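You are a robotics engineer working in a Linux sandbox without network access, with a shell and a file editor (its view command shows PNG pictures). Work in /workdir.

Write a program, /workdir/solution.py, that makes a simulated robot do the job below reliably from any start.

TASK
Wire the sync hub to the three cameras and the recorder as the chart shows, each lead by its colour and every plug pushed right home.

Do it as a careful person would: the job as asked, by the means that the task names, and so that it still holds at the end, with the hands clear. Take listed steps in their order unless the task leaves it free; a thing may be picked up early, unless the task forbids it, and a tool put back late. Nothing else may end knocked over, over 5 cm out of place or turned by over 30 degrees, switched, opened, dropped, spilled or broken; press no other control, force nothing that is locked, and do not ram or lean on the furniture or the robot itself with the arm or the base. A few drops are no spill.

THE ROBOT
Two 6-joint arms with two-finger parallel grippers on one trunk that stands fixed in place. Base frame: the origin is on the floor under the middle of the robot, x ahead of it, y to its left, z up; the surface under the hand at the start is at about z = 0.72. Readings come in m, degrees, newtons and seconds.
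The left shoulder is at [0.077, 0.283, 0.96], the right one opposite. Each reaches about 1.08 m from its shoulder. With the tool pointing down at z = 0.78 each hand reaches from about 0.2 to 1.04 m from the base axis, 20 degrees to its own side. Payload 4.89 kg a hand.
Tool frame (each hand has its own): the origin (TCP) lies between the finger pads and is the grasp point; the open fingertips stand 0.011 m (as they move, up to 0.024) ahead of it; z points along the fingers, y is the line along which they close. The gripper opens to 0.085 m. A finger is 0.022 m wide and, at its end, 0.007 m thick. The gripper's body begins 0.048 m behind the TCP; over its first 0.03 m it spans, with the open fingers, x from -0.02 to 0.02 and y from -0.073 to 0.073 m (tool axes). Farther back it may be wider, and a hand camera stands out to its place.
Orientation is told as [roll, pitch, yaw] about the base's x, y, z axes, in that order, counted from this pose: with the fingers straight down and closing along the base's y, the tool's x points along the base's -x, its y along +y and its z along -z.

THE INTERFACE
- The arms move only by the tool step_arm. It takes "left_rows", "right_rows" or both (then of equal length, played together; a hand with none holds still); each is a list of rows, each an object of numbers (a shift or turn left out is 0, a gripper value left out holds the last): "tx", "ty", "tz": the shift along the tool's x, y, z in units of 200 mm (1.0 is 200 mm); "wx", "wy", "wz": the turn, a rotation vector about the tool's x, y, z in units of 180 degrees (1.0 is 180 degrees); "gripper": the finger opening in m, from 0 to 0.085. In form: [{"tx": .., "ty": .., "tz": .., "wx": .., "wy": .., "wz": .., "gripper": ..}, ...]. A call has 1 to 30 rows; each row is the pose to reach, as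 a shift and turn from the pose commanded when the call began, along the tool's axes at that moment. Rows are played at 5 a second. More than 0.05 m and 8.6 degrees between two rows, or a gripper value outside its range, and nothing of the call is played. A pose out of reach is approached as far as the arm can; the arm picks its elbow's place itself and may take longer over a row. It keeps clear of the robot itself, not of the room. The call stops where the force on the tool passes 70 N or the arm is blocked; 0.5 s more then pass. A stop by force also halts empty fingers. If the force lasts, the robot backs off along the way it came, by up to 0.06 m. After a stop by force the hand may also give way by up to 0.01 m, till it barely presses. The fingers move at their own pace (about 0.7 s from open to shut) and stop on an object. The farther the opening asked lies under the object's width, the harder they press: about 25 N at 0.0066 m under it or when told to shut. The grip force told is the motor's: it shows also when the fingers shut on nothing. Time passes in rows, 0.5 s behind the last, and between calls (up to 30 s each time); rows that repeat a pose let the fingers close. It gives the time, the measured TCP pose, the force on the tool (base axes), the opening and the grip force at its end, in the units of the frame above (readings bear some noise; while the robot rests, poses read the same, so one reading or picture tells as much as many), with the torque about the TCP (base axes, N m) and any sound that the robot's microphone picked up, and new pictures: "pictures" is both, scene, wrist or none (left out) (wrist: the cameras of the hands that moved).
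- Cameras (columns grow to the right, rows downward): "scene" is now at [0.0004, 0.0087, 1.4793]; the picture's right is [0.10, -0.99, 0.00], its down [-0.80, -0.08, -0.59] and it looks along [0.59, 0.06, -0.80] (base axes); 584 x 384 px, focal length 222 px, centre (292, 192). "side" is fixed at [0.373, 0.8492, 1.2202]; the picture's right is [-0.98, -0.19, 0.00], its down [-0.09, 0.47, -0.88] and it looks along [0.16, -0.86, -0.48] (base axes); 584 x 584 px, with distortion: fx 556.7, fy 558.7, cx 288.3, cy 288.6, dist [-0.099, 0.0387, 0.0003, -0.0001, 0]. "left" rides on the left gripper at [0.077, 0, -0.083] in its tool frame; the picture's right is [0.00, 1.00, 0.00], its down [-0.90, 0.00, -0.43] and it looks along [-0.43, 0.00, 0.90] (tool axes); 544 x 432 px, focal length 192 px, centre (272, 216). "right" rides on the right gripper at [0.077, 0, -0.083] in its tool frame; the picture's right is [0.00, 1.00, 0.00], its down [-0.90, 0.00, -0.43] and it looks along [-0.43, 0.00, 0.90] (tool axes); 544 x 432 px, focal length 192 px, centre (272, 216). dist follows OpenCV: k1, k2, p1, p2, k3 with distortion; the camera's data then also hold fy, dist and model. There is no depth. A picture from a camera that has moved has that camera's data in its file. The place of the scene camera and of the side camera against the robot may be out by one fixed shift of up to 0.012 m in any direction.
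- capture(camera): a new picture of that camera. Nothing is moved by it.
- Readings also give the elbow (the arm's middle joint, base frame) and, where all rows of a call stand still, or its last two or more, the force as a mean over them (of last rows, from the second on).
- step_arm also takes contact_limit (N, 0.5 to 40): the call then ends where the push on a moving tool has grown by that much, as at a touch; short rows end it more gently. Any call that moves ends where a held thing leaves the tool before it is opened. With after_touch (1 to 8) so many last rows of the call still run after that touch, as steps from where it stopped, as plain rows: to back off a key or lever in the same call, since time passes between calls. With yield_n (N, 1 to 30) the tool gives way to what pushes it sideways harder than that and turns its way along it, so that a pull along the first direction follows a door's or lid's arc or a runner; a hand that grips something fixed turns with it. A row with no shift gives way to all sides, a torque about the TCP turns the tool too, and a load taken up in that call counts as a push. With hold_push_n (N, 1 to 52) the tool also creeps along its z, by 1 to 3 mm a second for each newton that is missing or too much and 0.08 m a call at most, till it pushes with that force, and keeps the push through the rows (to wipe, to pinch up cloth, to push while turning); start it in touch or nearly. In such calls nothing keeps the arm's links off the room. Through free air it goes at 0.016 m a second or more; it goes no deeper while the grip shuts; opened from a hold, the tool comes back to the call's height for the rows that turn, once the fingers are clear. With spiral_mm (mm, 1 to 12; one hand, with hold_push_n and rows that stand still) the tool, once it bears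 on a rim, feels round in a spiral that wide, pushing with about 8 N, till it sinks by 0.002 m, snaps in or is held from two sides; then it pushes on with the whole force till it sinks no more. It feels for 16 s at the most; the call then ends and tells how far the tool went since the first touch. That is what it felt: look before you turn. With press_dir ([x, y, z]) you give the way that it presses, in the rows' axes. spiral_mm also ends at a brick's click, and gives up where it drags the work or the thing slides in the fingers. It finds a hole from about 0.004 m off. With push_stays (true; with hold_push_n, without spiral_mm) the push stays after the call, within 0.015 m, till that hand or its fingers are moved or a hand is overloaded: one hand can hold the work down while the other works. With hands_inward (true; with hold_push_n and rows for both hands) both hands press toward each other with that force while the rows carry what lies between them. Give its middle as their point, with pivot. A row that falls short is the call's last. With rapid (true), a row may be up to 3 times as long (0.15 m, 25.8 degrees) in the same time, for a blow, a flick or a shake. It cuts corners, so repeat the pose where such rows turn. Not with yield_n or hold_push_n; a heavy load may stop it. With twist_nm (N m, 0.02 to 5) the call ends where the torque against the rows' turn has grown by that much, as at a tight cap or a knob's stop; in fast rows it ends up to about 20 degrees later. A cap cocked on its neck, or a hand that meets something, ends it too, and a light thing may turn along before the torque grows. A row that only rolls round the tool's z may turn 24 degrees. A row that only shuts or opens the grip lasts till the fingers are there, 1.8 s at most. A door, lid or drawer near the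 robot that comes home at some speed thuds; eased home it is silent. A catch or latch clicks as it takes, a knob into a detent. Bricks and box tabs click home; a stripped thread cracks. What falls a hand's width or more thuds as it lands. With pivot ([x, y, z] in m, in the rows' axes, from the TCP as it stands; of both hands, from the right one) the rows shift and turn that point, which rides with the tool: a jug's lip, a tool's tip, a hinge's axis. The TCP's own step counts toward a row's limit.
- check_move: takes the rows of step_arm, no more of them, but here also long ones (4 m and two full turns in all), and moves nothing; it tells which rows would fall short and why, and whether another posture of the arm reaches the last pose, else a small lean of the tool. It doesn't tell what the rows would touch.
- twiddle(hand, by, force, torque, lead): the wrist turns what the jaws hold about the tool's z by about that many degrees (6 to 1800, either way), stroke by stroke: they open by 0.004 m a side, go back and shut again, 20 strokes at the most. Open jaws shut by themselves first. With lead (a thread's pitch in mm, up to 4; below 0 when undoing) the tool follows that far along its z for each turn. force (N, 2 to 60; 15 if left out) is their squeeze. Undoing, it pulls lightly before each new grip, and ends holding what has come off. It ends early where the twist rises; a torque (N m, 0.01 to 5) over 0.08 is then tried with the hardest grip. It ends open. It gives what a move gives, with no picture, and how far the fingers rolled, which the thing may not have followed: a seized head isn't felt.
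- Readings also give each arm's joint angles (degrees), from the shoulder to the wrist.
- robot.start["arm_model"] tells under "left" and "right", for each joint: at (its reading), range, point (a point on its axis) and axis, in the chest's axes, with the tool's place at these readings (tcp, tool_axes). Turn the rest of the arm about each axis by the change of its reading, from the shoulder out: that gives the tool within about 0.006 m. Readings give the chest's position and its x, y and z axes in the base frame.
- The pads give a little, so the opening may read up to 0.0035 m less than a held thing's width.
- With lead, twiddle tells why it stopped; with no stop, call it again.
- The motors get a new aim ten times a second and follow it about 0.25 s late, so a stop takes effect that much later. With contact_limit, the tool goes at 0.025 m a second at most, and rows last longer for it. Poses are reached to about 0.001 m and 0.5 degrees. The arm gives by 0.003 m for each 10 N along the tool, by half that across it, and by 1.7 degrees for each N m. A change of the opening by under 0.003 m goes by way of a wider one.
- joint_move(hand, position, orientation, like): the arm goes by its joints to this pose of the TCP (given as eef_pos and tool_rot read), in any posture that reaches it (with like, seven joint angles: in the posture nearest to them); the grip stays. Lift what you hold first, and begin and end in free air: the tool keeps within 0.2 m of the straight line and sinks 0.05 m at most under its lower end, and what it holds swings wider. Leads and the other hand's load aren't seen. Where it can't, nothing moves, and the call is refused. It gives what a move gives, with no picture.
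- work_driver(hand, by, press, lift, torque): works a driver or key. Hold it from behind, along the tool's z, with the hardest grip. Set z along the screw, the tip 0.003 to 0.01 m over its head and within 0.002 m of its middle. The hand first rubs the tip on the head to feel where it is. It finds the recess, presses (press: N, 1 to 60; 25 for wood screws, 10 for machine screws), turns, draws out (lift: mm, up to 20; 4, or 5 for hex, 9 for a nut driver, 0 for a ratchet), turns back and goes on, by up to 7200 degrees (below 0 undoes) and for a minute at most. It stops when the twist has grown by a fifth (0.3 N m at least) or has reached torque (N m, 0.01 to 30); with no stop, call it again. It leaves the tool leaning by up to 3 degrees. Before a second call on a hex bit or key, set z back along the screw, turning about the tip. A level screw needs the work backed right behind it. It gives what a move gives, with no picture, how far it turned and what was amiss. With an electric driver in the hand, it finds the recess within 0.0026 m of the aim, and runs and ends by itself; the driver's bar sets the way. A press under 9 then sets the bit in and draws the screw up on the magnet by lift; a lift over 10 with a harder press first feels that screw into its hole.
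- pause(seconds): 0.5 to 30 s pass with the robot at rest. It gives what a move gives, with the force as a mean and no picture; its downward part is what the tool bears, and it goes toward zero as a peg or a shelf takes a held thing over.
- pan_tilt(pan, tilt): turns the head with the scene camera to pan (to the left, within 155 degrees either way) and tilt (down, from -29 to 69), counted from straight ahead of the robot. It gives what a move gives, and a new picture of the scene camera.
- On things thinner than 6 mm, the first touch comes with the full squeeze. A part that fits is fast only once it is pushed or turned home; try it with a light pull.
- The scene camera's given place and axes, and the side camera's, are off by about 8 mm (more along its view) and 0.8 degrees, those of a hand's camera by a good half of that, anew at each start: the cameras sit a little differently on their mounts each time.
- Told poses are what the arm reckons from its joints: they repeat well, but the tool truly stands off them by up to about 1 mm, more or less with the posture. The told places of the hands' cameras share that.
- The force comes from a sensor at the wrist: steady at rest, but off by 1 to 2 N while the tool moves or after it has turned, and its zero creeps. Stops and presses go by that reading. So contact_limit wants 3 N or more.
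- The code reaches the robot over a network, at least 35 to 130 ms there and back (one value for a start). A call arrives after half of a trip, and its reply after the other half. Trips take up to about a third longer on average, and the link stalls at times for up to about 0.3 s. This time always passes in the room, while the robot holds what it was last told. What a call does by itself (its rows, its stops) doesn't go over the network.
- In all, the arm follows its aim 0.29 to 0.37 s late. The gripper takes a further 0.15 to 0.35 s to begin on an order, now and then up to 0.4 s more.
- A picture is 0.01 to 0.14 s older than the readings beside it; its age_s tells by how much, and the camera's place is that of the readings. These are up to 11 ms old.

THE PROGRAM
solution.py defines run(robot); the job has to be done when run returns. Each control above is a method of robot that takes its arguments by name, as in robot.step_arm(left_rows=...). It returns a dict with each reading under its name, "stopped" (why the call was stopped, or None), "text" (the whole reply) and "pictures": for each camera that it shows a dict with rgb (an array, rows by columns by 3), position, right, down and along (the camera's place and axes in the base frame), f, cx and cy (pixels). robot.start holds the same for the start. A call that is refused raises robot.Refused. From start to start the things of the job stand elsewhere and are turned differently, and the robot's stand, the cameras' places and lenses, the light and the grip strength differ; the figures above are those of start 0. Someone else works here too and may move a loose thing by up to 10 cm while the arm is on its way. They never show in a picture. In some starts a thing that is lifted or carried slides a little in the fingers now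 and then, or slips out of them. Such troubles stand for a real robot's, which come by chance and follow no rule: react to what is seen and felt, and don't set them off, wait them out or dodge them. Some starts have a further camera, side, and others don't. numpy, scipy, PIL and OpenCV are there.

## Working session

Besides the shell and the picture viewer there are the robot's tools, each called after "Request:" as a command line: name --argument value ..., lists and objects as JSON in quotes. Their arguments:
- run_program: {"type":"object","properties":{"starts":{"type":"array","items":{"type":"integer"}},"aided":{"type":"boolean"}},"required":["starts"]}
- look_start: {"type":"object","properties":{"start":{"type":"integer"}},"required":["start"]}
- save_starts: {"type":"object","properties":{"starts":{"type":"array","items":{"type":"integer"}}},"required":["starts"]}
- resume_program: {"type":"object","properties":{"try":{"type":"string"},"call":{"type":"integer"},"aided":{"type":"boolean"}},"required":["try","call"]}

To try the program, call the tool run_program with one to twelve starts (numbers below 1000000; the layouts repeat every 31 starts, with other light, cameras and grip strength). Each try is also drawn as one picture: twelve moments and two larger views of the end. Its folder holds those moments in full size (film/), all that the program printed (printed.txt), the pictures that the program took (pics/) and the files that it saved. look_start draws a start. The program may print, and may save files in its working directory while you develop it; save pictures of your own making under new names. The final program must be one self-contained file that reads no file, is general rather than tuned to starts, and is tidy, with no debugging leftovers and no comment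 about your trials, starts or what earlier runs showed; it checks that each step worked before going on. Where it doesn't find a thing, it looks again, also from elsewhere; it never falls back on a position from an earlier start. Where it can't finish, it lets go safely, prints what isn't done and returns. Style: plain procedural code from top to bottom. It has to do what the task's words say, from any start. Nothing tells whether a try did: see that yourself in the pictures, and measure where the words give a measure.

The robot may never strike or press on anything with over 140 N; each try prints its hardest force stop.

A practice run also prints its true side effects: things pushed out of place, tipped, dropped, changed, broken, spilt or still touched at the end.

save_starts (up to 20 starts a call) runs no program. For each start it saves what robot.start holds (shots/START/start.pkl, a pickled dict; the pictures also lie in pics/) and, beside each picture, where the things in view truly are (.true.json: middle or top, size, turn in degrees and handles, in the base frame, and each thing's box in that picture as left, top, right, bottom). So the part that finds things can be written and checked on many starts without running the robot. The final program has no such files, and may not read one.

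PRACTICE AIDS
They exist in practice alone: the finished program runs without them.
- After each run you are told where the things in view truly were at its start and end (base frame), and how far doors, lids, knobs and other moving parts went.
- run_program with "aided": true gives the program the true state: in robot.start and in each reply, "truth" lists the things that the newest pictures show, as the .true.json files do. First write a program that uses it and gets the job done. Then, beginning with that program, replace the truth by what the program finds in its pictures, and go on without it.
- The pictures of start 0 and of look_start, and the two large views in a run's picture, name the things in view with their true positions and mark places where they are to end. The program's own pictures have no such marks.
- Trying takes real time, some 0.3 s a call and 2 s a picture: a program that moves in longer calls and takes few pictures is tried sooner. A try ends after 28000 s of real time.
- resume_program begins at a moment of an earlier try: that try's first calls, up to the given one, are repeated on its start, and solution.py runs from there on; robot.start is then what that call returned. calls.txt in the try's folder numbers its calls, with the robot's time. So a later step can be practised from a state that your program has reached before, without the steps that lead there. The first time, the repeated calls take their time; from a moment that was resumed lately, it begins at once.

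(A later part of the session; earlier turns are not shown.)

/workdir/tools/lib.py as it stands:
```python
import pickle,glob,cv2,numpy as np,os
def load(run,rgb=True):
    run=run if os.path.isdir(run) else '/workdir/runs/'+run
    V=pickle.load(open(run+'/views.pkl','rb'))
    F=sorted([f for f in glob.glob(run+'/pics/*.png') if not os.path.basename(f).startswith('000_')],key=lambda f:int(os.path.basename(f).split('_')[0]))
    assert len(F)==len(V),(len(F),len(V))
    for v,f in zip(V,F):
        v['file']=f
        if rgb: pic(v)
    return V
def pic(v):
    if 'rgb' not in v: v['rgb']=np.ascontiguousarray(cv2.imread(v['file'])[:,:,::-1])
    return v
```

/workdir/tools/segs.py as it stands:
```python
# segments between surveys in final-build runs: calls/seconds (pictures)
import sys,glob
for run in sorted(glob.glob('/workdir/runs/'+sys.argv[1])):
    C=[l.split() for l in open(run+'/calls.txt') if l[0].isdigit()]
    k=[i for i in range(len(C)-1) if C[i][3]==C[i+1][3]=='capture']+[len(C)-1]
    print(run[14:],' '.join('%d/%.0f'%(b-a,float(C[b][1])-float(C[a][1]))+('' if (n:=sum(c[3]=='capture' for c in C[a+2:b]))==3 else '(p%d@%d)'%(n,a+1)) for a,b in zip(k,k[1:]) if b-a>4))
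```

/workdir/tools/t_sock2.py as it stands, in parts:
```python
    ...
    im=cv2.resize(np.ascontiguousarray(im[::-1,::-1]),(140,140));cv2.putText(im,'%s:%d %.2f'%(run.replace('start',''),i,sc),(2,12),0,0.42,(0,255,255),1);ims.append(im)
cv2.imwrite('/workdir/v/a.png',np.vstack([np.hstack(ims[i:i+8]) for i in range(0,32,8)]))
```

Request:
run_program --starts '[138,139,140,141,142,143,144,145,146,147,148,149]'

```text
start 138: the program ran to its end; ended at 486 s after 262 calls; force stops 0; side effects: none; picture: runs/028_start138/film.png
truly, at the start (base frame, m): red sync lead middle [0.464, -0.034, 0.723]; red plug middle [0.459, 0.215, 0.727], turned 1.0 degrees; red plug middle [0.469, -0.283, 0.727], turned -179.0 degrees; white sync lead middle [0.48, 0.053, 0.723]; white plug middle [0.472, 0.299, 0.727], turned 2.0 degrees; white plug middle [0.489, -0.193, 0.727], turned -178.0 degrees; yellow sync lead middle [0.593, -0.074, 0.723]; yellow plug middle [0.574, 0.174, 0.727], turned 5.0 degrees; yellow plug middle [0.615, -0.322, 0.727], turned -175.0 degrees; black sync lead middle [0.637, 0.105, 0.724]; black plug middle [0.661, 0.35, 0.727], turned -7.0 degrees; black plug middle [0.606, -0.139, 0.727], turned 174.0 degrees; green sync lead middle [0.631, 0.093, 0.723]; green plug middle [0.614, 0.336, 0.727], turned -14.0 degrees; green plug middle [0.648, -0.145, 0.727], turned 163.0 degrees; brass thumb nut middle [0.588, 0.511, 0.728], turned 0.0 degrees
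truly, at the end (base frame, m): red sync lead middle [0.757, 0.173, 0.838]; red plug middle [0.717, 0.31, 0.775], turned 59.0 degrees; red plug middle [0.717, 0.093, 0.775], turned -179.0 degrees; white sync lead middle [0.763, -0.07, 0.782]; white plug middle [0.717, -0.197, 0.778], turned -179.0 degrees; white plug middle [0.717, 0.007, 0.777], turned 0.0 degrees; yellow sync lead middle [0.78, 0.024, 0.83]; yellow plug middle [0.717, 0.136, 0.775], turned 1.0 degrees; yellow plug middle [0.717, -0.117, 0.775], turned 121.0 degrees; black sync lead middle [0.743, -0.107, 0.825]; black plug middle [0.717, -0.036, 0.777], turned 0.0 degrees; black plug middle [0.717, -0.243, 0.777], turned 120.0 degrees; green sync lead middle [0.777, 0.116, 0.805]; green plug middle [0.717, 0.22, 0.775], turned 60.0 degrees; green plug middle [0.717, 0.05, 0.775], turned -180.0 degrees; white pattern block middle [0.461, 0.575, 0.732], turned -90.0 degrees
All five leads are plugged in.

start 139: the program ran to its end; ended at 526 s after 275 calls; force stops 0; side effects: none; picture: runs/028_start139/film.png
truly, at the start (base frame, m): red sync lead middle [0.534, -0.008, 0.724]; red plug middle [0.479, 0.225, 0.727], turned -4.0 degrees; red plug middle [0.585, -0.241, 0.727], turned 175.0 degrees; white sync lead middle [0.523, 0.047, 0.723]; white plug middle [0.542, 0.293, 0.727], turned -4.0 degrees; white plug middle [0.504, -0.198, 0.727], turned 176.0 degrees; yellow sync lead middle [0.638, -0.044, 0.724]; yellow plug middle [0.588, 0.199, 0.727], turned 11.0 degrees; yellow plug middle [0.692, -0.285, 0.727], turned -164.0 degrees; black sync lead middle [0.645, 0.176, 0.723]; black plug middle [0.654, 0.42, 0.727], turned -5.0 degrees; black plug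 middle [0.605, -0.067, 0.727], turned 167.0 degrees; green sync lead middle [0.687, 0.054, 0.723]; green plug middle [0.695, 0.302, 0.727], turned -1.0 degrees; green plug middle [0.682, -0.195, 0.727], turned 179.0 degrees; yellow pattern block middle [0.511, 0.497, 0.732], turned -86.0 degrees
truly, at the end (base frame, m): red sync lead middle [0.828, 0.227, 0.813]; red plug middle [0.767, 0.36, 0.775], turned 59.0 degrees; red plug middle [0.767, 0.143, 0.775], turned -180.0 degrees; white sync lead middle [0.814, -0.021, 0.782]; white plug middle [0.767, -0.147, 0.778], turned -179.0 degrees; white plug middle [0.767, 0.057, 0.778], turned 1.0 degrees; yellow sync lead middle [0.836, 0.064, 0.818]; yellow plug middle [0.767, -0.067, 0.775], turned 120.0 degrees; yellow plug middle [0.767, 0.186, 0.775], turned 0.0 degrees; black sync lead middle [0.79, -0.062, 0.803]; black plug middle [0.767, 0.014, 0.777], turned -1.0 degrees; black plug middle [0.767, -0.193, 0.778], turned 121.0 degrees; green sync lead middle [0.825, 0.16, 0.801]; green plug middle [0.767, 0.27, 0.775], turned 59.0 degrees; green plug middle [0.767, 0.1, 0.775], turned -180.0 degrees; white pattern block middle [0.511, 0.625, 0.732], turned -90.0 degrees
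All five leads are plugged in.

start 140: the program ran to its end; ended at 536 s after 274 calls; force stops 0; side effects: none; picture: runs/028_start140/film.png
truly, at the start (base frame, m): red sync lead middle [0.592, -0.429, 0.723]; red plug middle [0.547, -0.184, 0.727], turned 10.0 degrees; red plug middle [0.637, -0.674, 0.727], turned -170.0 degrees; white sync lead middle [0.669, -0.291, 0.723]; white plug middle [0.704, -0.046, 0.727], turned -8.0 degrees; white plug middle [0.635, -0.535, 0.727], turned 172.0 degrees; yellow sync lead middle [0.741, -0.429, 0.723]; yellow plug middle [0.724, -0.181, 0.727], turned 4.0 degrees; yellow plug middle [0.759, -0.678, 0.727], turned -176.0 degrees; black sync lead middle [0.778, -0.251, 0.723]; black plug middle [0.79, -0.008, 0.727], turned 4.0 degrees; black plug middle [0.758, -0.494, 0.727], turned 176.0 degrees; green sync lead middle [0.801, -0.34, 0.724]; green plug middle [0.75, -0.104, 0.728], turned 25.0 degrees; green plug middle [0.782, -0.585, 0.727], turned 174.0 degrees; yellow pattern block middle [0.611, 0.097, 0.732], turned -86.0 degrees
truly, at the end (base frame, m): red sync lead middle [0.904, -0.177, 0.843]; red plug middle [0.867, -0.257, 0.775], turned 179.0 degrees; red plug middle [0.867, -0.04, 0.775], turned 58.0 degrees; white sync lead middle [0.912, -0.417, 0.789]; white plug middle [0.867, -0.547, 0.778], turned -180.0 degrees; white plug middle [0.867, -0.343, 0.778], turned 0.0 degrees; yellow sync lead middle [0.93, -0.327, 0.834]; yellow plug middle [0.867, -0.214, 0.775], turned -1.0 degrees; yellow plug middle [0.867, -0.467, 0.775], turned 122.0 degrees; black sync lead middle [0.886, -0.458, 0.802]; black plug middle [0.867, -0.386, 0.777], turned 1.0 degrees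; black plug middle [0.867, -0.593, 0.777], turned 121.0 degrees; green sync lead middle [0.925, -0.235, 0.804]; green plug middle [0.867, -0.13, 0.775], turned 59.0 degrees; green plug middle [0.867, -0.3, 0.775], turned 179.0 degrees; white pattern block middle [0.611, 0.225, 0.732], turned -90.0 degrees
All five leads are plugged in.

start 141: the program ran to its end; ended at 524 s after 265 calls; force stops 0; side effects: none; picture: runs/028_start141/film.png
truly, at the start (base frame, m): red sync lead middle [0.532, -0.036, 0.723]; red plug middle [0.492, 0.203, 0.727], turned -4.0 degrees; red plug middle [0.56, -0.276, 0.727], turned 175.0 degrees; white sync lead middle [0.526, 0.049, 0.724]; white plug middle [0.505, 0.292, 0.727], turned 3.0 degrees; white plug middle [0.53, -0.193, 0.727], turned -175.0 degrees; yellow sync lead middle [0.687, -0.073, 0.724]; yellow plug middle [0.668, 0.173, 0.727], turned 0.0 degrees; yellow plug middle [0.707, -0.321, 0.727], turned -176.0 degrees; black sync lead middle [0.646, 0.155, 0.723]; black plug middle [0.65, 0.401, 0.727], turned -1.0 degrees; black plug middle [0.642, -0.092, 0.727], turned 179.0 degrees; green sync lead middle [0.677, 0.074, 0.723]; green plug middle [0.692, 0.322, 0.727], turned -3.0 degrees; green plug middle [0.668, -0.174, 0.727], turned -177.0 degrees; round bubble level middle [0.575, 0.447, 0.729], turned 0.0 degrees
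truly, at the end (base frame, m): red sync lead middle [0.834, 0.176, 0.826]; red plug middle [0.767, 0.31, 0.775], turned 60.0 degrees; red plug middle [0.767, 0.093, 0.775], turned -180.0 degrees; white sync lead middle [0.812, -0.07, 0.783]; white plug middle [0.767, -0.197, 0.778], turned -180.0 degrees; white plug middle [0.767, 0.007, 0.778], turned 1.0 degrees; yellow sync lead middle [0.834, 0.014, 0.823]; yellow plug middle [0.767, -0.117, 0.775], turned 120.0 degrees; yellow plug middle [0.767, 0.136, 0.775], turned 0.0 degrees; black sync lead middle [0.789, -0.111, 0.803]; black plug middle [0.767, -0.036, 0.777], turned 0.0 degrees; black plug middle [0.767, -0.243, 0.777], turned 120.0 degrees; green sync lead middle [0.818, 0.109, 0.798]; green plug middle [0.767, 0.05, 0.775], turned -179.0 degrees; green plug middle [0.767, 0.22, 0.775], turned 60.0 degrees; white pattern block middle [0.511, 0.575, 0.732], turned -90.0 degrees
All five leads are plugged in.

start 142: the program ran to its end; ended at 562 s after 276 calls; force stops 0; side effects: none; picture: runs/028_start142/film.png
truly, at the start (base frame, m): red sync lead middle [0.464, 0.007, 0.723]; red plug middle [0.426, 0.253, 0.727], turned 9.0 degrees; red plug middle [0.503, -0.239, 0.727], turned -171.0 degrees; white sync lead middle [0.587, 0.093, 0.723]; white plug middle [0.556, 0.338, 0.727], turned 7.0 degrees; white plug middle [0.619, -0.151, 0.727], turned -173.0 degrees; yellow sync lead middle [0.573, -0.063, 0.723]; yellow plug middle [0.596, 0.184, 0.728], turned -5.0 degrees; yellow plug middle [0.552, -0.311, 0.727], turned 175.0 degrees; black sync lead middle [0.698, -0.108, 0.724]; black plug middle [0.646, 0.132, 0.727], turned 9.0 degrees; black plug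 middle [0.731, -0.352, 0.727], turned -177.0 degrees; green sync lead middle [0.695, -0.071, 0.723]; green plug middle [0.713, 0.175, 0.727], turned 1.0 degrees; green plug middle [0.677, -0.317, 0.727], turned 177.0 degrees; round bubble level middle [0.575, 0.397, 0.729], turned 0.0 degrees
truly, at the end (base frame, m): red sync lead middle [0.805, 0.122, 0.842]; red plug middle [0.767, 0.043, 0.775], turned -179.0 degrees; red plug middle [0.767, 0.26, 0.775], turned 59.0 degrees; white sync lead middle [0.809, -0.12, 0.788]; white plug middle [0.767, -0.043, 0.778], turned 0.0 degrees; white plug middle [0.767, -0.247, 0.778], turned 180.0 degrees; yellow sync lead middle [0.833, -0.029, 0.835]; yellow plug middle [0.767, 0.086, 0.775], turned -1.0 degrees; yellow plug middle [0.767, -0.167, 0.775], turned 120.0 degrees; black sync lead middle [0.783, -0.17, 0.793]; black plug middle [0.767, -0.293, 0.777], turned 119.0 degrees; black plug middle [0.767, -0.086, 0.777], turned 0.0 degrees; green sync lead middle [0.821, 0.063, 0.796]; green plug middle [0.767, 0.17, 0.775], turned 59.0 degrees; green plug middle [0.767, 0.0, 0.775], turned -180.0 degrees; white pattern block middle [0.511, 0.525, 0.732], turned -90.0 degrees
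All five leads are plugged in.

start 143: the program ran to its end; ended at 515 s after 263 calls; force stops 0; side effects: none; picture: runs/028_start143/film.png
truly, at the start (base frame, m): red sync lead middle [0.487, 0.004, 0.723]; red plug middle [0.476, 0.252, 0.727], turned 2.0 degrees; red plug middle [0.497, -0.245, 0.727], turned -178.0 degrees; white sync lead middle [0.56, 0.089, 0.723]; white plug middle [0.552, 0.336, 0.727], turned 2.0 degrees; white plug middle [0.57, -0.157, 0.727], turned -178.0 degrees; yellow sync lead middle [0.636, -0.096, 0.723]; yellow plug middle [0.668, 0.151, 0.727], turned -6.0 degrees; yellow plug middle [0.603, -0.343, 0.727], turned 172.0 degrees; black sync lead middle [0.653, 0.134, 0.723]; black plug middle [0.684, 0.378, 0.727], turned -8.0 degrees; black plug middle [0.625, -0.112, 0.727], turned 173.0 degrees; green sync lead middle [0.669, -0.003, 0.723]; green plug middle [0.684, 0.244, 0.727], turned 4.0 degrees; green plug middle [0.647, -0.251, 0.727], turned 176.0 degrees; round bubble level middle [0.575, 0.447, 0.729], turned 0.0 degrees
truly, at the end (base frame, m): red sync lead middle [0.807, 0.173, 0.84]; red plug middle [0.767, 0.31, 0.775], turned 59.0 degrees; red plug middle [0.767, 0.093, 0.775], turned -180.0 degrees; white sync lead middle [0.81, -0.071, 0.788]; white plug middle [0.767, 0.007, 0.778], turned 1.0 degrees; white plug middle [0.767, -0.197, 0.778], turned 179.0 degrees; yellow sync lead middle [0.832, 0.021, 0.832]; yellow plug middle [0.767, 0.136, 0.775], turned 1.0 degrees; yellow plug middle [0.767, -0.117, 0.775], turned 121.0 degrees; black sync lead middle [0.786, -0.109, 0.801]; black plug middle [0.766, -0.036, 0.777], turned 0.0 degrees; black plug middle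 [0.767, -0.243, 0.777], turned 121.0 degrees; green sync lead middle [0.816, 0.111, 0.784]; green plug middle [0.767, 0.05, 0.775], turned 180.0 degrees; green plug middle [0.767, 0.22, 0.775], turned 59.0 degrees; white pattern block middle [0.511, 0.575, 0.732], turned -90.0 degrees
All five leads are plugged in.

start 144: the program ran to its end; ended at 553 s after 279 calls; force stops 0; side effects: none; picture: runs/028_start144/film.png
truly, at the start (base frame, m): red sync lead middle [0.476, 0.038, 0.723]; red plug middle [0.497, 0.286, 0.727], turned -5.0 degrees; red plug middle [0.456, -0.21, 0.727], turned 175.0 degrees; white sync lead middle [0.549, 0.091, 0.723]; white plug middle [0.535, 0.337, 0.727], turned 3.0 degrees; white plug middle [0.564, -0.155, 0.727], turned -177.0 degrees; yellow sync lead middle [0.602, 0.03, 0.723]; yellow plug middle [0.591, 0.279, 0.727], turned 3.0 degrees; yellow plug middle [0.615, -0.219, 0.727], turned -177.0 degrees; black sync lead middle [0.655, 0.212, 0.723]; black plug middle [0.69, 0.456, 0.727], turned -8.0 degrees; black plug middle [0.62, -0.032, 0.727], turned 172.0 degrees; green sync lead middle [0.718, -0.004, 0.723]; green plug middle [0.709, 0.245, 0.727], turned 2.0 degrees; green plug middle [0.726, -0.252, 0.727], turned -178.0 degrees; yellow pattern block middle [0.511, 0.497, 0.732], turned -86.0 degrees
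truly, at the end (base frame, m): red sync lead middle [0.806, 0.223, 0.84]; red plug middle [0.767, 0.36, 0.775], turned 59.0 degrees; red plug middle [0.767, 0.143, 0.775], turned -179.0 degrees; white sync lead middle [0.815, -0.021, 0.784]; white plug middle [0.767, -0.147, 0.778], turned 180.0 degrees; white plug middle [0.767, 0.057, 0.777], turned 0.0 degrees; yellow sync lead middle [0.834, 0.07, 0.832]; yellow plug middle [0.767, 0.186, 0.775], turned 0.0 degrees; yellow plug middle [0.767, -0.067, 0.775], turned 122.0 degrees; black sync lead middle [0.788, -0.059, 0.799]; black plug middle [0.767, 0.014, 0.777], turned 1.0 degrees; black plug middle [0.767, -0.193, 0.777], turned 121.0 degrees; green sync lead middle [0.827, 0.162, 0.801]; green plug middle [0.767, 0.27, 0.775], turned 58.0 degrees; green plug middle [0.767, 0.1, 0.775], turned -180.0 degrees; white pattern block middle [0.511, 0.625, 0.732], turned -90.0 degrees
All five leads are plugged in.

start 145: the program ran to its end; ended at 512 s after 273 calls; force stops 0; side effects: none; picture: runs/028_start145/film.png
truly, at the start (base frame, m): red sync lead middle [0.468, 0.018, 0.723]; red plug middle [0.454, 0.267, 0.727], turned 3.0 degrees; red plug middle [0.482, -0.23, 0.727], turned -177.0 degrees; white sync lead middle [0.588, 0.049, 0.723]; white plug middle [0.613, 0.294, 0.727], turned -5.0 degrees; white plug middle [0.567, -0.196, 0.727], turned 175.0 degrees; yellow sync lead middle [0.61, -0.048, 0.723]; yellow plug middle [0.617, 0.201, 0.727], turned -1.0 degrees; yellow plug middle [0.611, -0.298, 0.727], turned -179.0 degrees; black sync lead middle [0.65, 0.099, 0.723]; black plug middle [0.679, 0.344, 0.727], turned -7.0 degrees; black plug middle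 [0.621, -0.146, 0.727], turned 173.0 degrees; green sync lead middle [0.714, 0.102, 0.723]; green plug middle [0.724, 0.352, 0.727], turned -4.0 degrees; green plug middle [0.711, -0.146, 0.727], turned 179.0 degrees; round bubble level middle [0.575, 0.397, 0.729], turned 0.0 degrees
truly, at the end (base frame, m): red sync lead middle [0.834, 0.128, 0.831]; red plug middle [0.767, 0.26, 0.775], turned 59.0 degrees; red plug middle [0.767, 0.043, 0.775], turned 179.0 degrees; white sync lead middle [0.809, -0.121, 0.791]; white plug middle [0.767, -0.043, 0.778], turned 0.0 degrees; white plug middle [0.768, -0.247, 0.778], turned 180.0 degrees; yellow sync lead middle [0.834, -0.03, 0.837]; yellow plug middle [0.767, 0.086, 0.775], turned 0.0 degrees; yellow plug middle [0.767, -0.167, 0.775], turned 121.0 degrees; black sync lead middle [0.789, -0.157, 0.801]; black plug middle [0.767, -0.086, 0.777], turned 1.0 degrees; black plug middle [0.767, -0.293, 0.777], turned 120.0 degrees; green sync lead middle [0.826, 0.063, 0.805]; green plug middle [0.767, 0.17, 0.775], turned 59.0 degrees; green plug middle [0.767, 0.0, 0.775], turned 180.0 degrees; white pattern block middle [0.511, 0.525, 0.732], turned -90.0 degrees
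All five leads are plugged in.

start 146: the program ran to its end; ended at 544 s after 273 calls; force stops 0; side effects: none; picture: runs/028_start146/film.png
truly, at the start (base frame, m): red sync lead middle [0.483, 0.062, 0.723]; red plug middle [0.484, 0.311, 0.727], turned 0.0 degrees; red plug middle [0.482, -0.187, 0.727], turned 180.0 degrees; white sync lead middle [0.537, -0.003, 0.723]; white plug middle [0.534, 0.244, 0.727], turned 1.0 degrees; white plug middle [0.541, -0.249, 0.727], turned -179.0 degrees; yellow sync lead middle [0.602, 0.028, 0.723]; yellow plug middle [0.611, 0.277, 0.727], turned -2.0 degrees; yellow plug middle [0.594, -0.221, 0.727], turned 178.0 degrees; black sync lead middle [0.696, 0.065, 0.724]; black plug middle [0.685, 0.308, 0.727], turned 10.0 degrees; black plug middle [0.662, -0.177, 0.728], turned 159.0 degrees; green sync lead middle [0.684, -0.086, 0.724]; green plug middle [0.639, 0.148, 0.727], turned 28.0 degrees; green plug middle [0.682, -0.331, 0.727], turned -179.0 degrees; round bubble level middle [0.575, 0.397, 0.729], turned 0.0 degrees
truly, at the end (base frame, m): red sync lead middle [0.825, 0.127, 0.809]; red plug middle [0.767, 0.26, 0.775], turned 59.0 degrees; red plug middle [0.767, 0.043, 0.775], turned 179.0 degrees; white sync lead middle [0.812, -0.12, 0.783]; white plug middle [0.767, -0.247, 0.777], turned -180.0 degrees; white plug middle [0.767, -0.043, 0.777], turned 1.0 degrees; yellow sync lead middle [0.83, -0.024, 0.831]; yellow plug middle [0.767, 0.086, 0.775], turned -1.0 degrees; yellow plug middle [0.767, -0.167, 0.775], turned 120.0 degrees; black sync lead middle [0.792, -0.152, 0.823]; black plug middle [0.767, -0.086, 0.777], turned -90.0 degrees; black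 plug middle [0.767, -0.293, 0.777], turned -60.0 degrees; green sync lead middle [0.825, 0.058, 0.802]; green plug middle [0.767, 0.17, 0.775], turned 59.0 degrees; green plug middle [0.767, 0.0, 0.775], turned -180.0 degrees; white pattern block middle [0.511, 0.525, 0.732], turned -90.0 degrees
All five leads are plugged in.

start 147: the program ran to its end; ended at 530 s after 263 calls; force stops 0; side effects: none; picture: runs/028_start147/film.png
truly, at the start (base frame, m): red sync lead middle [0.588, -0.263, 0.723]; red plug middle [0.601, -0.015, 0.727], turned -3.0 degrees; red plug middle [0.574, -0.512, 0.727], turned 177.0 degrees; white sync lead middle [0.696, -0.156, 0.723]; white plug middle [0.719, 0.087, 0.727], turned -8.0 degrees; white plug middle [0.667, -0.397, 0.728], turned 176.0 degrees; yellow sync lead middle [0.673, -0.288, 0.724]; yellow plug middle [0.713, -0.047, 0.728], turned -19.0 degrees; yellow plug middle [0.642, -0.533, 0.727], turned 174.0 degrees; black sync lead middle [0.766, -0.118, 0.723]; black plug middle [0.781, 0.127, 0.727], turned -7.0 degrees; black plug middle [0.751, -0.364, 0.727], turned 176.0 degrees; green sync lead middle [0.773, -0.239, 0.723]; green plug middle [0.802, 0.009, 0.727], turned -14.0 degrees; green plug middle [0.76, -0.487, 0.727], turned 177.0 degrees; yellow pattern block middle [0.611, 0.197, 0.732], turned -86.0 degrees
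truly, at the end (base frame, m): red sync lead middle [0.908, -0.078, 0.84]; red plug middle [0.867, 0.06, 0.775], turned 60.0 degrees; red plug middle [0.867, -0.157, 0.775], turned 179.0 degrees; white sync lead middle [0.913, -0.322, 0.783]; white plug middle [0.867, -0.447, 0.778], turned -180.0 degrees; white plug middle [0.867, -0.243, 0.778], turned 0.0 degrees; yellow sync lead middle [0.935, -0.231, 0.837]; yellow plug middle [0.867, -0.114, 0.775], turned -1.0 degrees; yellow plug middle [0.867, -0.367, 0.775], turned 121.0 degrees; black sync lead middle [0.889, -0.36, 0.799]; black plug middle [0.867, -0.286, 0.777], turned -1.0 degrees; black plug middle [0.867, -0.493, 0.777], turned 121.0 degrees; green sync lead middle [0.919, -0.139, 0.793]; green plug middle [0.867, -0.2, 0.775], turned 179.0 degrees; green plug middle [0.867, -0.03, 0.775], turned 60.0 degrees; white pattern block middle [0.611, 0.325, 0.732], turned -90.0 degrees
All five leads are plugged in.

start 148: the program ran to its end; ended at 515 s after 262 calls; force stops 0; side effects: none; picture: runs/028_start148/film.png
truly, at the start (base frame, m): red sync lead middle [0.488, -0.031, 0.723]; red plug middle [0.459, 0.216, 0.727], turned 7.0 degrees; red plug middle [0.517, -0.279, 0.727], turned -173.0 degrees; white sync lead middle [0.547, 0.014, 0.723]; white plug middle [0.53, 0.26, 0.727], turned 4.0 degrees; white plug middle [0.566, -0.231, 0.727], turned -176.0 degrees; yellow sync lead middle [0.628, -0.022, 0.723]; yellow plug middle [0.631, 0.225, 0.727], turned -8.0 degrees; yellow plug middle [0.649, -0.27, 0.727], turned -174.0 degrees; black sync lead middle [0.606, 0.086, 0.723]; black plug middle [0.61, 0.333, 0.727], turned 1.0 degrees; black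 plug middle [0.597, -0.161, 0.727], turned 174.0 degrees; green sync lead middle [0.684, 0.005, 0.723]; green plug middle [0.693, 0.253, 0.727], turned -9.0 degrees; green plug middle [0.621, -0.227, 0.728], turned 147.0 degrees; yellow pattern block middle [0.511, 0.447, 0.732], turned -86.0 degrees
truly, at the end (base frame, m): red sync lead middle [0.806, 0.173, 0.844]; red plug middle [0.767, 0.31, 0.775], turned 59.0 degrees; red plug middle [0.767, 0.093, 0.775], turned 180.0 degrees; white sync lead middle [0.811, -0.074, 0.788]; white plug middle [0.767, 0.007, 0.778], turned 1.0 degrees; white plug middle [0.767, -0.197, 0.778], turned 180.0 degrees; yellow sync lead middle [0.834, 0.018, 0.836]; yellow plug middle [0.767, 0.136, 0.775], turned 1.0 degrees; yellow plug middle [0.767, -0.117, 0.775], turned 120.0 degrees; black sync lead middle [0.798, -0.1, 0.809]; black plug middle [0.767, -0.036, 0.777], turned 89.0 degrees; black plug middle [0.767, -0.243, 0.777], turned 120.0 degrees; green sync lead middle [0.821, 0.112, 0.795]; green plug middle [0.767, 0.05, 0.775], turned 180.0 degrees; green plug middle [0.767, 0.22, 0.775], turned 60.0 degrees; white pattern block middle [0.511, 0.575, 0.732], turned -90.0 degrees
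All five leads are plugged in.

start 149: the program ran to its end; ended at 1733 s after 820 calls; force stops 0; side effects: none; picture: runs/028_start149/film.png
truly, at the start (base frame, m): red sync lead middle [0.473, 0.028, 0.723]; red plug middle [0.501, 0.275, 0.727], turned -6.0 degrees; red plug middle [0.446, -0.22, 0.727], turned 174.0 degrees; white sync lead middle [0.567, -0.026, 0.723]; white plug middle [0.544, 0.219, 0.727], turned 6.0 degrees; white plug middle [0.592, -0.271, 0.727], turned -174.0 degrees; yellow sync lead middle [0.65, 0.122, 0.724]; yellow plug middle [0.703, 0.363, 0.727], turned -11.0 degrees; yellow plug middle [0.593, -0.119, 0.727], turned 170.0 degrees; black sync lead middle [0.626, 0.053, 0.723]; black plug middle [0.625, 0.299, 0.727], turned 1.0 degrees; black plug middle [0.631, -0.194, 0.727], turned 178.0 degrees; green sync lead middle [0.676, 0.022, 0.724]; green plug middle [0.645, 0.267, 0.727], turned 11.0 degrees; green plug middle [0.659, -0.225, 0.727], turned 172.0 degrees; yellow pattern block middle [0.511, 0.447, 0.732], turned -86.0 degrees
truly, at the end (base frame, m): red sync lead middle [0.839, 0.181, 0.836]; red plug middle [0.767, 0.31, 0.775], turned 59.0 degrees; red plug middle [0.767, 0.093, 0.775], turned -180.0 degrees; white sync lead middle [0.811, -0.073, 0.788]; white plug middle [0.767, 0.007, 0.778], turned 0.0 degrees; white plug middle [0.767, -0.197, 0.777], turned 180.0 degrees; yellow sync lead middle [0.836, 0.017, 0.832]; yellow plug middle [0.767, 0.136, 0.775], turned 0.0 degrees; yellow plug middle [0.767, -0.117, 0.775], turned 120.0 degrees; black sync lead middle [0.789, -0.112, 0.799]; black plug middle [0.767, -0.036, 0.777], turned 0.0 degrees; black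 plug middle [0.767, -0.243, 0.777], turned 120.0 degrees; green sync lead middle [0.648, 0.143, 0.75]; green plug middle [0.767, 0.22, 0.775], turned -121.0 degrees; green plug middle [0.484, 0.153, 0.728], turned 4.0 degrees; white pattern block middle [0.511, 0.575, 0.732], turned -90.0 degrees
Not plugged in: hub Z
```

```bash
cd /workdir
python3 tools/segs.py '028_start14[49]'; ls runs/028_start149/pics/*.png | wc -l; ls runs/028_start149/pics | sed -n 50,56p; python3 - <<'E'
C=[l.split() for l in open('/workdir/runs/028_start149/calls.txt') if l[0].isdigit()]
print([(i+1,int(c[0])) for i,c in enumerate([c for c in C if c[3]=='capture'])][18:70])
E
```

```text
028_start144 5/8(p1@16) 27/57 24/43 11/21(p1@72) 25/53 24/42 25/51 24/43 25/65 24/45 26/54 23/48
028_start149 25/54 24/42 60/176(p6@65) 25/50 23/62(p1@156) 23/54(p1@185) 23/52(p1@214) 23/57(p1@243) 23/56(p1@272) 23/54(p1@301) 23/54(p1@330) 23/61(p1@359) 25/51 25/47 25/59 24/43 26/56 24/42 23/60(p1@537) 23/53(p1@566) 23/54(p1@595) 23/62(p1@624) 23/53(p1@653) 23/52(p1@682) 23/52(p1@711) 23/53(p1@740) 23/59(p1@769) 22/53(p1@798)
192
082_right.png
085_left.json
085_left.png
087_left.json
087_left.png
099_left.json
099_left.png
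[(19, 53), (20, 65), (21, 66), (22, 68), (23, 70), (24, 79), (25, 84), (26, 96), (27, 108), (28, 125), (29, 126), (30, 128), (31, 130), (32, 138), (33, 150), (34, 151), (35, 153), (36, 154), (37, 156), (38, 157), (39, 167), (40, 179), (41, 180), (42, 182), (43, 183), (44, 185), (45, 186), (46, 196), (47, 208), (48, 209), (49, 211), (50, 212), (51, 214), (52, 215), (53, 225), (54, 237), (55, 238), (56, 240), (57, 241), (58, 243), (59, 244), (60, 254), (61, 266), (62, 267), (63, 269), (64, 270), (65, 272), (66, 273), (67, 283), (68, 295), (69, 296), (70, 298)]
```

```bash
cd /workdir && cat > tools/pics.py <<'E'
# pics.py run cols scale n...  (n = capture number from 1) -> v/a.png
import sys,glob,os,cv2,numpy as np
F=sorted([f for f in glob.glob('/workdir/runs/'+sys.argv[1]+'/pics/*.png') if not os.path.basename(f).startswith('000_')],key=lambda f:int(os.path.basename(f).split('_')[0]))
cols=int(sys.argv[2]);s=float(sys.argv[3]);ims=[]
for a in sys.argv[4:]:
    im=cv2.resize(np.ascontiguousarray(cv2.imread(F[int(a)-1])[::-1,::-1]),(int(544*s),int(432*s)),interpolation=cv2.INTER_CUBIC if s>1 else cv2.INTER_AREA)
    cv2.putText(im,a+' '+os.path.basename(F[int(a)-1]),(3,14),0,0.5,(0,255,255),1);ims.append(im)
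while len(ims)%cols: ims.append(ims[0]*0)
cv2.imwrite('/workdir/v/a.png',np.vstack([np.hstack(ims[i:i+cols]) for i in range(0,len(ims),cols)]))
E
python3 tools/pics.py 028_start149 3 0.9 20 23 24 26 33 35
```

```text
(no output)
```

View /workdir/v/a.png

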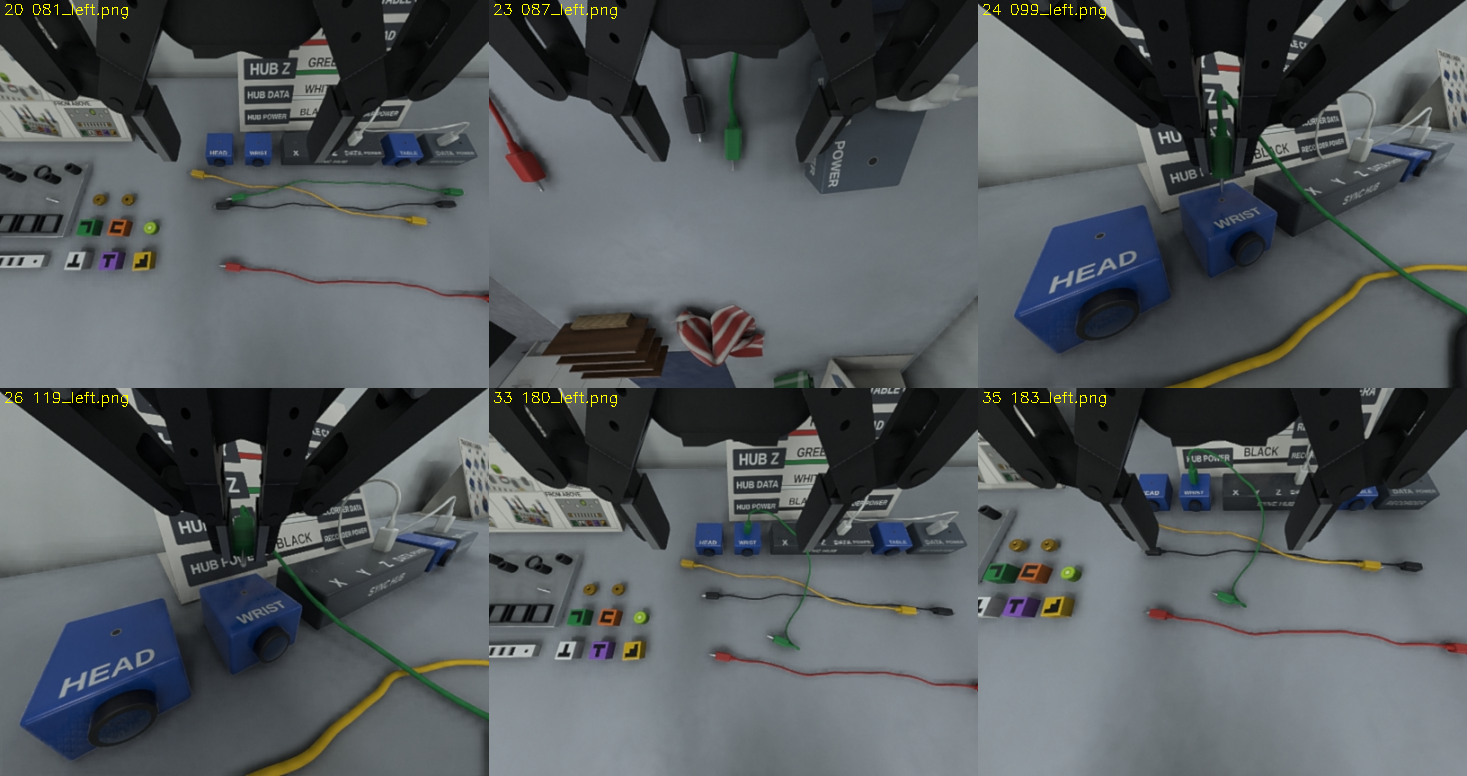

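```bash
cd /workdir && python3 - <<'E'
import glob,os,cv2,numpy as np
F=sorted([f for f in glob.glob('/workdir/runs/028_start149/pics/*.png') if not os.path.basename(f).startswith('000_')],key=lambda f:int(os.path.basename(f).split('_')[0]))
ims=[]
for n,x,y,h in [(24,272,175,70),(25,272,175,70),(27,272,175,70),(28,370,230,150),(31,272,150,80),(32,272,175,70),(35,280,230,35),(190,280,230,50)]:
    im=cv2.imread(F[n-1])[::-1,::-1][y-h:y+h,x-h:x+h]
    im=cv2.resize(np.clip(im*1.3,0,255).astype(np.uint8),(330,330),interpolation=cv2.INTER_CUBIC);cv2.putText(im,str(n),(3,14),0,0.5,(0,255,255),1);ims.append(im)
cv2.imwrite('/workdir/v/a.png',np.vstack([np.hstack(ims[:4]),np.hstack(ims[4:])]))
C=[l.split() for l in open('/workdir/runs/028_start149/calls.txt') if l[0].isdigit()]
print(' '.join('%s:%s%.1f'%(b[0],b[3][0],float(b[1])-float(a[1])) for a,b in zip(C[69:125],C[70:126])))
E
```

```text
Traceback (most recent call last):
  File "<stdin>", line 5, in <module>
IndexError: list index out of range
```

View /workdir/v/a.png

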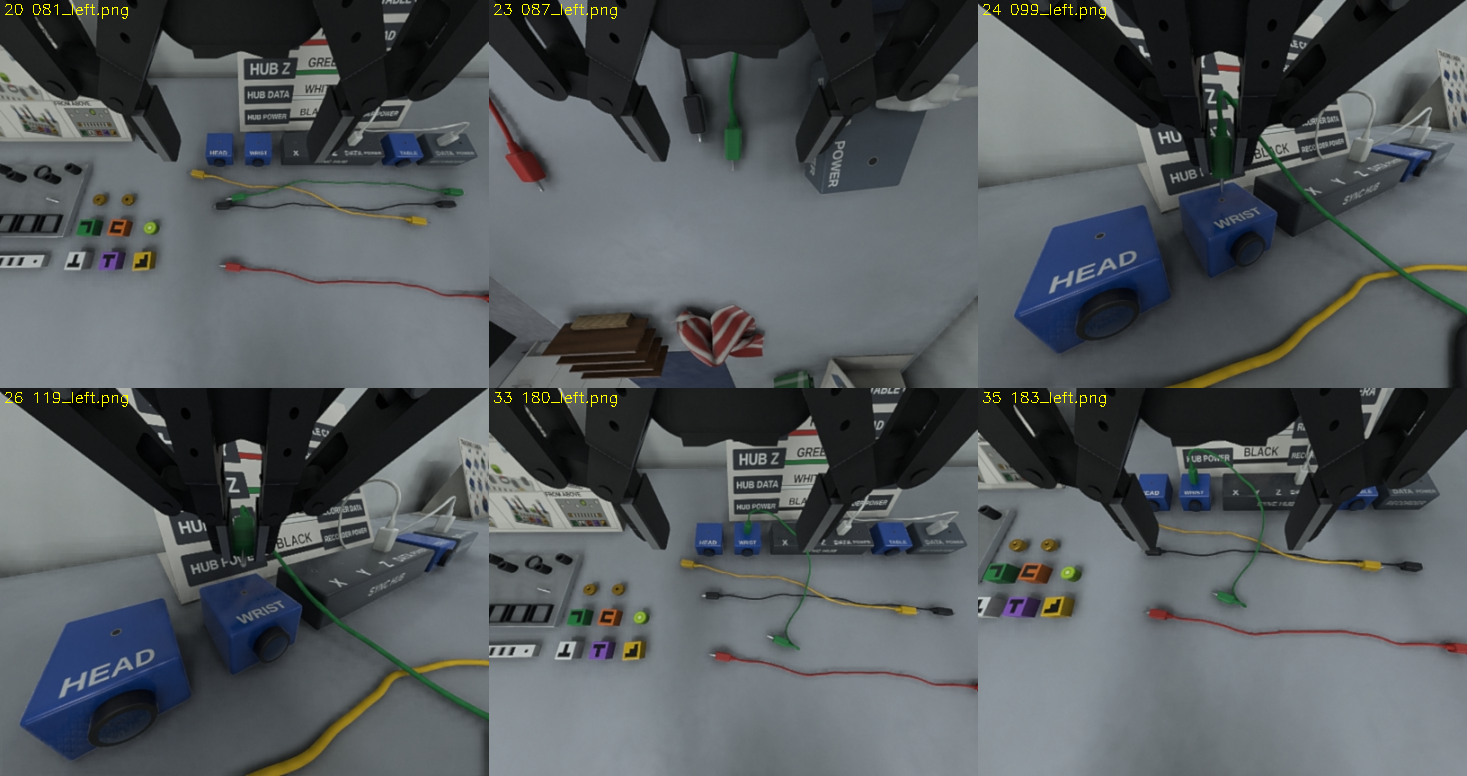

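```bash
cd /workdir
python3 - <<'E'
import glob,os,cv2,numpy as np
F=sorted([f for f in glob.glob('/workdir/runs/028_start149/pics/*.png') if not os.path.basename(f).startswith('000_')],key=lambda f:int(os.path.basename(f).split('_')[0]))
ims=[];print(len(F))
for n,x,y,h in [(24,272,175,70),(25,272,175,70),(27,272,175,70),(28,370,230,150),(31,272,150,80),(32,272,175,70),(35,280,230,35),(len(F)-4,280,230,50)]:
    im=cv2.imread(F[n-1])[::-1,::-1][y-h:y+h,x-h:x+h]
    im=cv2.resize(np.clip(im*1.3,0,255).astype(np.uint8),(300,300),interpolation=cv2.INTER_CUBIC);cv2.putText(im,str(n),(3,14),0,0.5,(0,255,255),1);ims.append(im)
cv2.imwrite('/workdir/v/a.png',np.vstack([np.hstack(ims[:4]),np.hstack(ims[4:])]))
C=[l.split() for l in open('/workdir/runs/028_start149/calls.txt') if l[0].isdigit()]
print(' '.join('%s:%s%.1f'%(b[0],b[3][0],float(b[1])-float(a[1])) for a,b in zip(C[69:125],C[70:126])))
E
```

```text
188
71:s1.7 72:s1.6 73:s1.4 74:s4.5 75:s3.8 76:s3.5 77:s5.2 78:s2.6 79:c0.0 80:s1.9 81:s17.3 82:s1.6 83:s2.4 84:c0.0 85:s2.2 86:s17.4 87:s1.7 88:s1.8 89:s1.8 90:s1.7 91:s1.8 92:s1.7 93:s1.8 94:s1.6 95:s2.1 96:c0.1 97:s2.2 98:s17.9 99:s1.8 100:s1.7 101:s1.8 102:s1.8 103:s1.7 104:s1.8 105:s1.7 106:s1.6 107:s2.5 108:c0.1 109:s2.2 110:s17.9 111:s1.8 112:s1.8 113:s1.7 114:s1.8 115:s1.7 116:s1.8 117:s1.8 118:s1.5 119:s4.4 120:s4.1 121:s1.4 122:s1.3 123:s1.4 124:s3.4 125:c0.0 126:c0.1
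```

View /workdir/v/a.png

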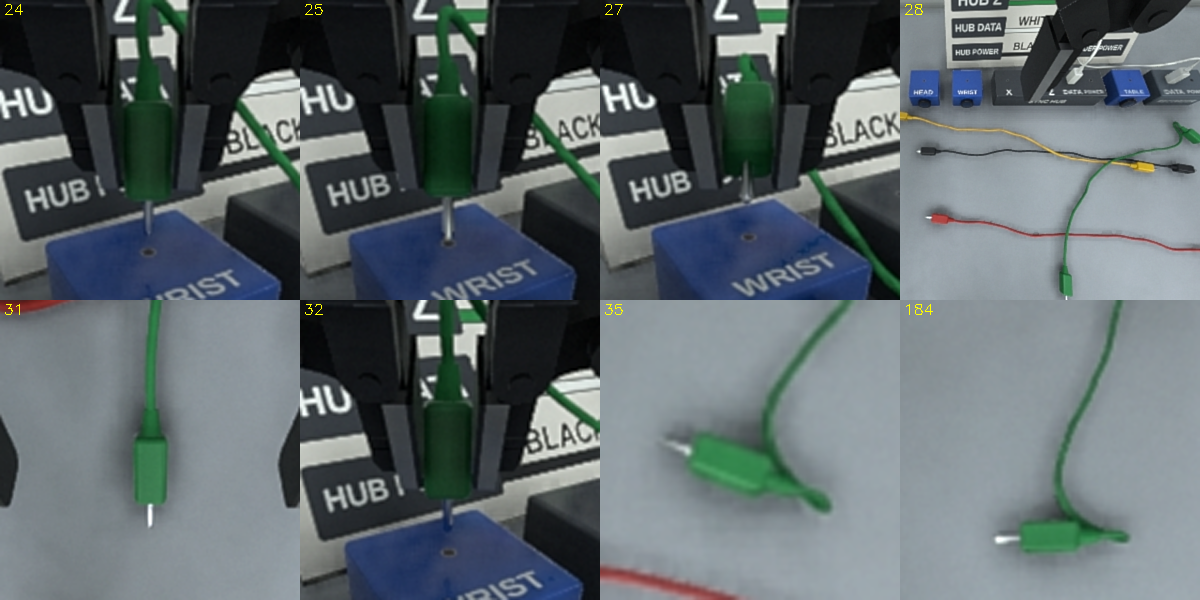

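```bash
cd /workdir
cat tools/t_det.py | head -40; head -12 tools/t_close.py; grep -h "push_down<insert" runs/01[0-9]_*/log.txt | grep STOP | sed 's/.*STOP//' | sed 's/left/right/' | sort | uniq -c; grep -h -A1 "push_down<insert" runs/01[0-9]_*/log.txt | grep -A1 STOP | grep -B1 "NOSNAP rock" | grep STOP | sed 's/.*hand)://' | cut -c1-40| sort | uniq -c
```

```text
# detector statistics on survey views of aided runs (threshold lowered to see near misses)
import sys;sys.path.insert(0,'/workdir/tools')
from lib import *
src=''.join(open('/workdir/src/%s.py'%n).read() for n in('p1_base','p2_row','p3_plugs'))
exec(src.replace('best > 0.64','best > 0.56').replace('if cable > 0.','if cable > -0.'))
R=[]
for run in sorted(glob.glob('/workdir/runs/'+sys.argv[1])):
    V=load(run,False); L=open(run+'/log.txt').read().splitlines(); seen=set()
    for k,l in enumerate(L):
        if l.split(' ')[0] in CHART:
            c=l.split(' ')[0]; i=int(L[k-1].split('view ')[1].split()[0])
            if c in seen and len(sys.argv)<3: continue
            seen.add(c); W=[pic(V[i-2]),pic(V[i-1])]
            job=dict(row=W[0]['row']); T=[t for v in W for t in v['truth'] if t['name']==c+' plug']
            for p in plugs_on_bench(job,c,W):
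                R.append((run[14:],i,c,any(np.linalg.norm((t['centre']-p['centre'])[:2])<0.015 for t in T),p['dbg'],to_row(job['row'],p['centre'])[:2]))
            for v in W: del v['rgb']
for c in CHART:
    A=np.array([r[4] for r in R if r[2]==c and r[3]])
    print(c,len(A),'min',A.min(0).round(2),'max',A.max(0).round(2),'least cable-stray',(A[:,1]-A[:,2]).min().round(2))
for r in R:
    if not r[3] and r[4][1]>0.15 and r[4][0]>0.6: print('FALSE',*r[:3],np.round(r[4],2),r[5].round(2))
print('other false',sum(not r[3] and r[4][1]<=0.25 for r in R))
# close-view detections: compare bend 24 with bend 100
import sys;sys.path.insert(0,'/workdir/tools')
from lib import *
exec(''.join(open('/workdir/src/%s.py'%n).read() for n in('p1_base','p2_row','p3_plugs')))
n=0
for run in sorted(sum([glob.glob('/workdir/runs/'+a) for a in sys.argv[1:]],[])):
    V=load(run,False)
    for l in open(run+'/log.txt'):
        if l.split(' ')[0] in CHART: c=l.split(' ')[0]
        if ' view ' in l and (l.split()[-1] in('plug_in<wire_lead','grasp<plug_in')):
            i=int(l.split()[2]);v=pic(V[i]);job=dict(row=v['row'])
            t=min([t for t in v['truth'] if t['name']==c+' plug' and t['centre'][2]<0.745],key=lambda t:np.linalg.norm(t['centre']-v['place']))
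     86  row 3 (right hand): it sank and bears again, or is held from two sides; the com
     68  row 3 (right hand): it sank and bears again, or is held from two sides; the comm
    400  row 5 (right hand): it sank and bears again, or is held from two sides; the com
    310  row 5 (right hand): it sank and bears again, or is held from two sides; the comm
     35  it sank and bears again, or is held fro
```

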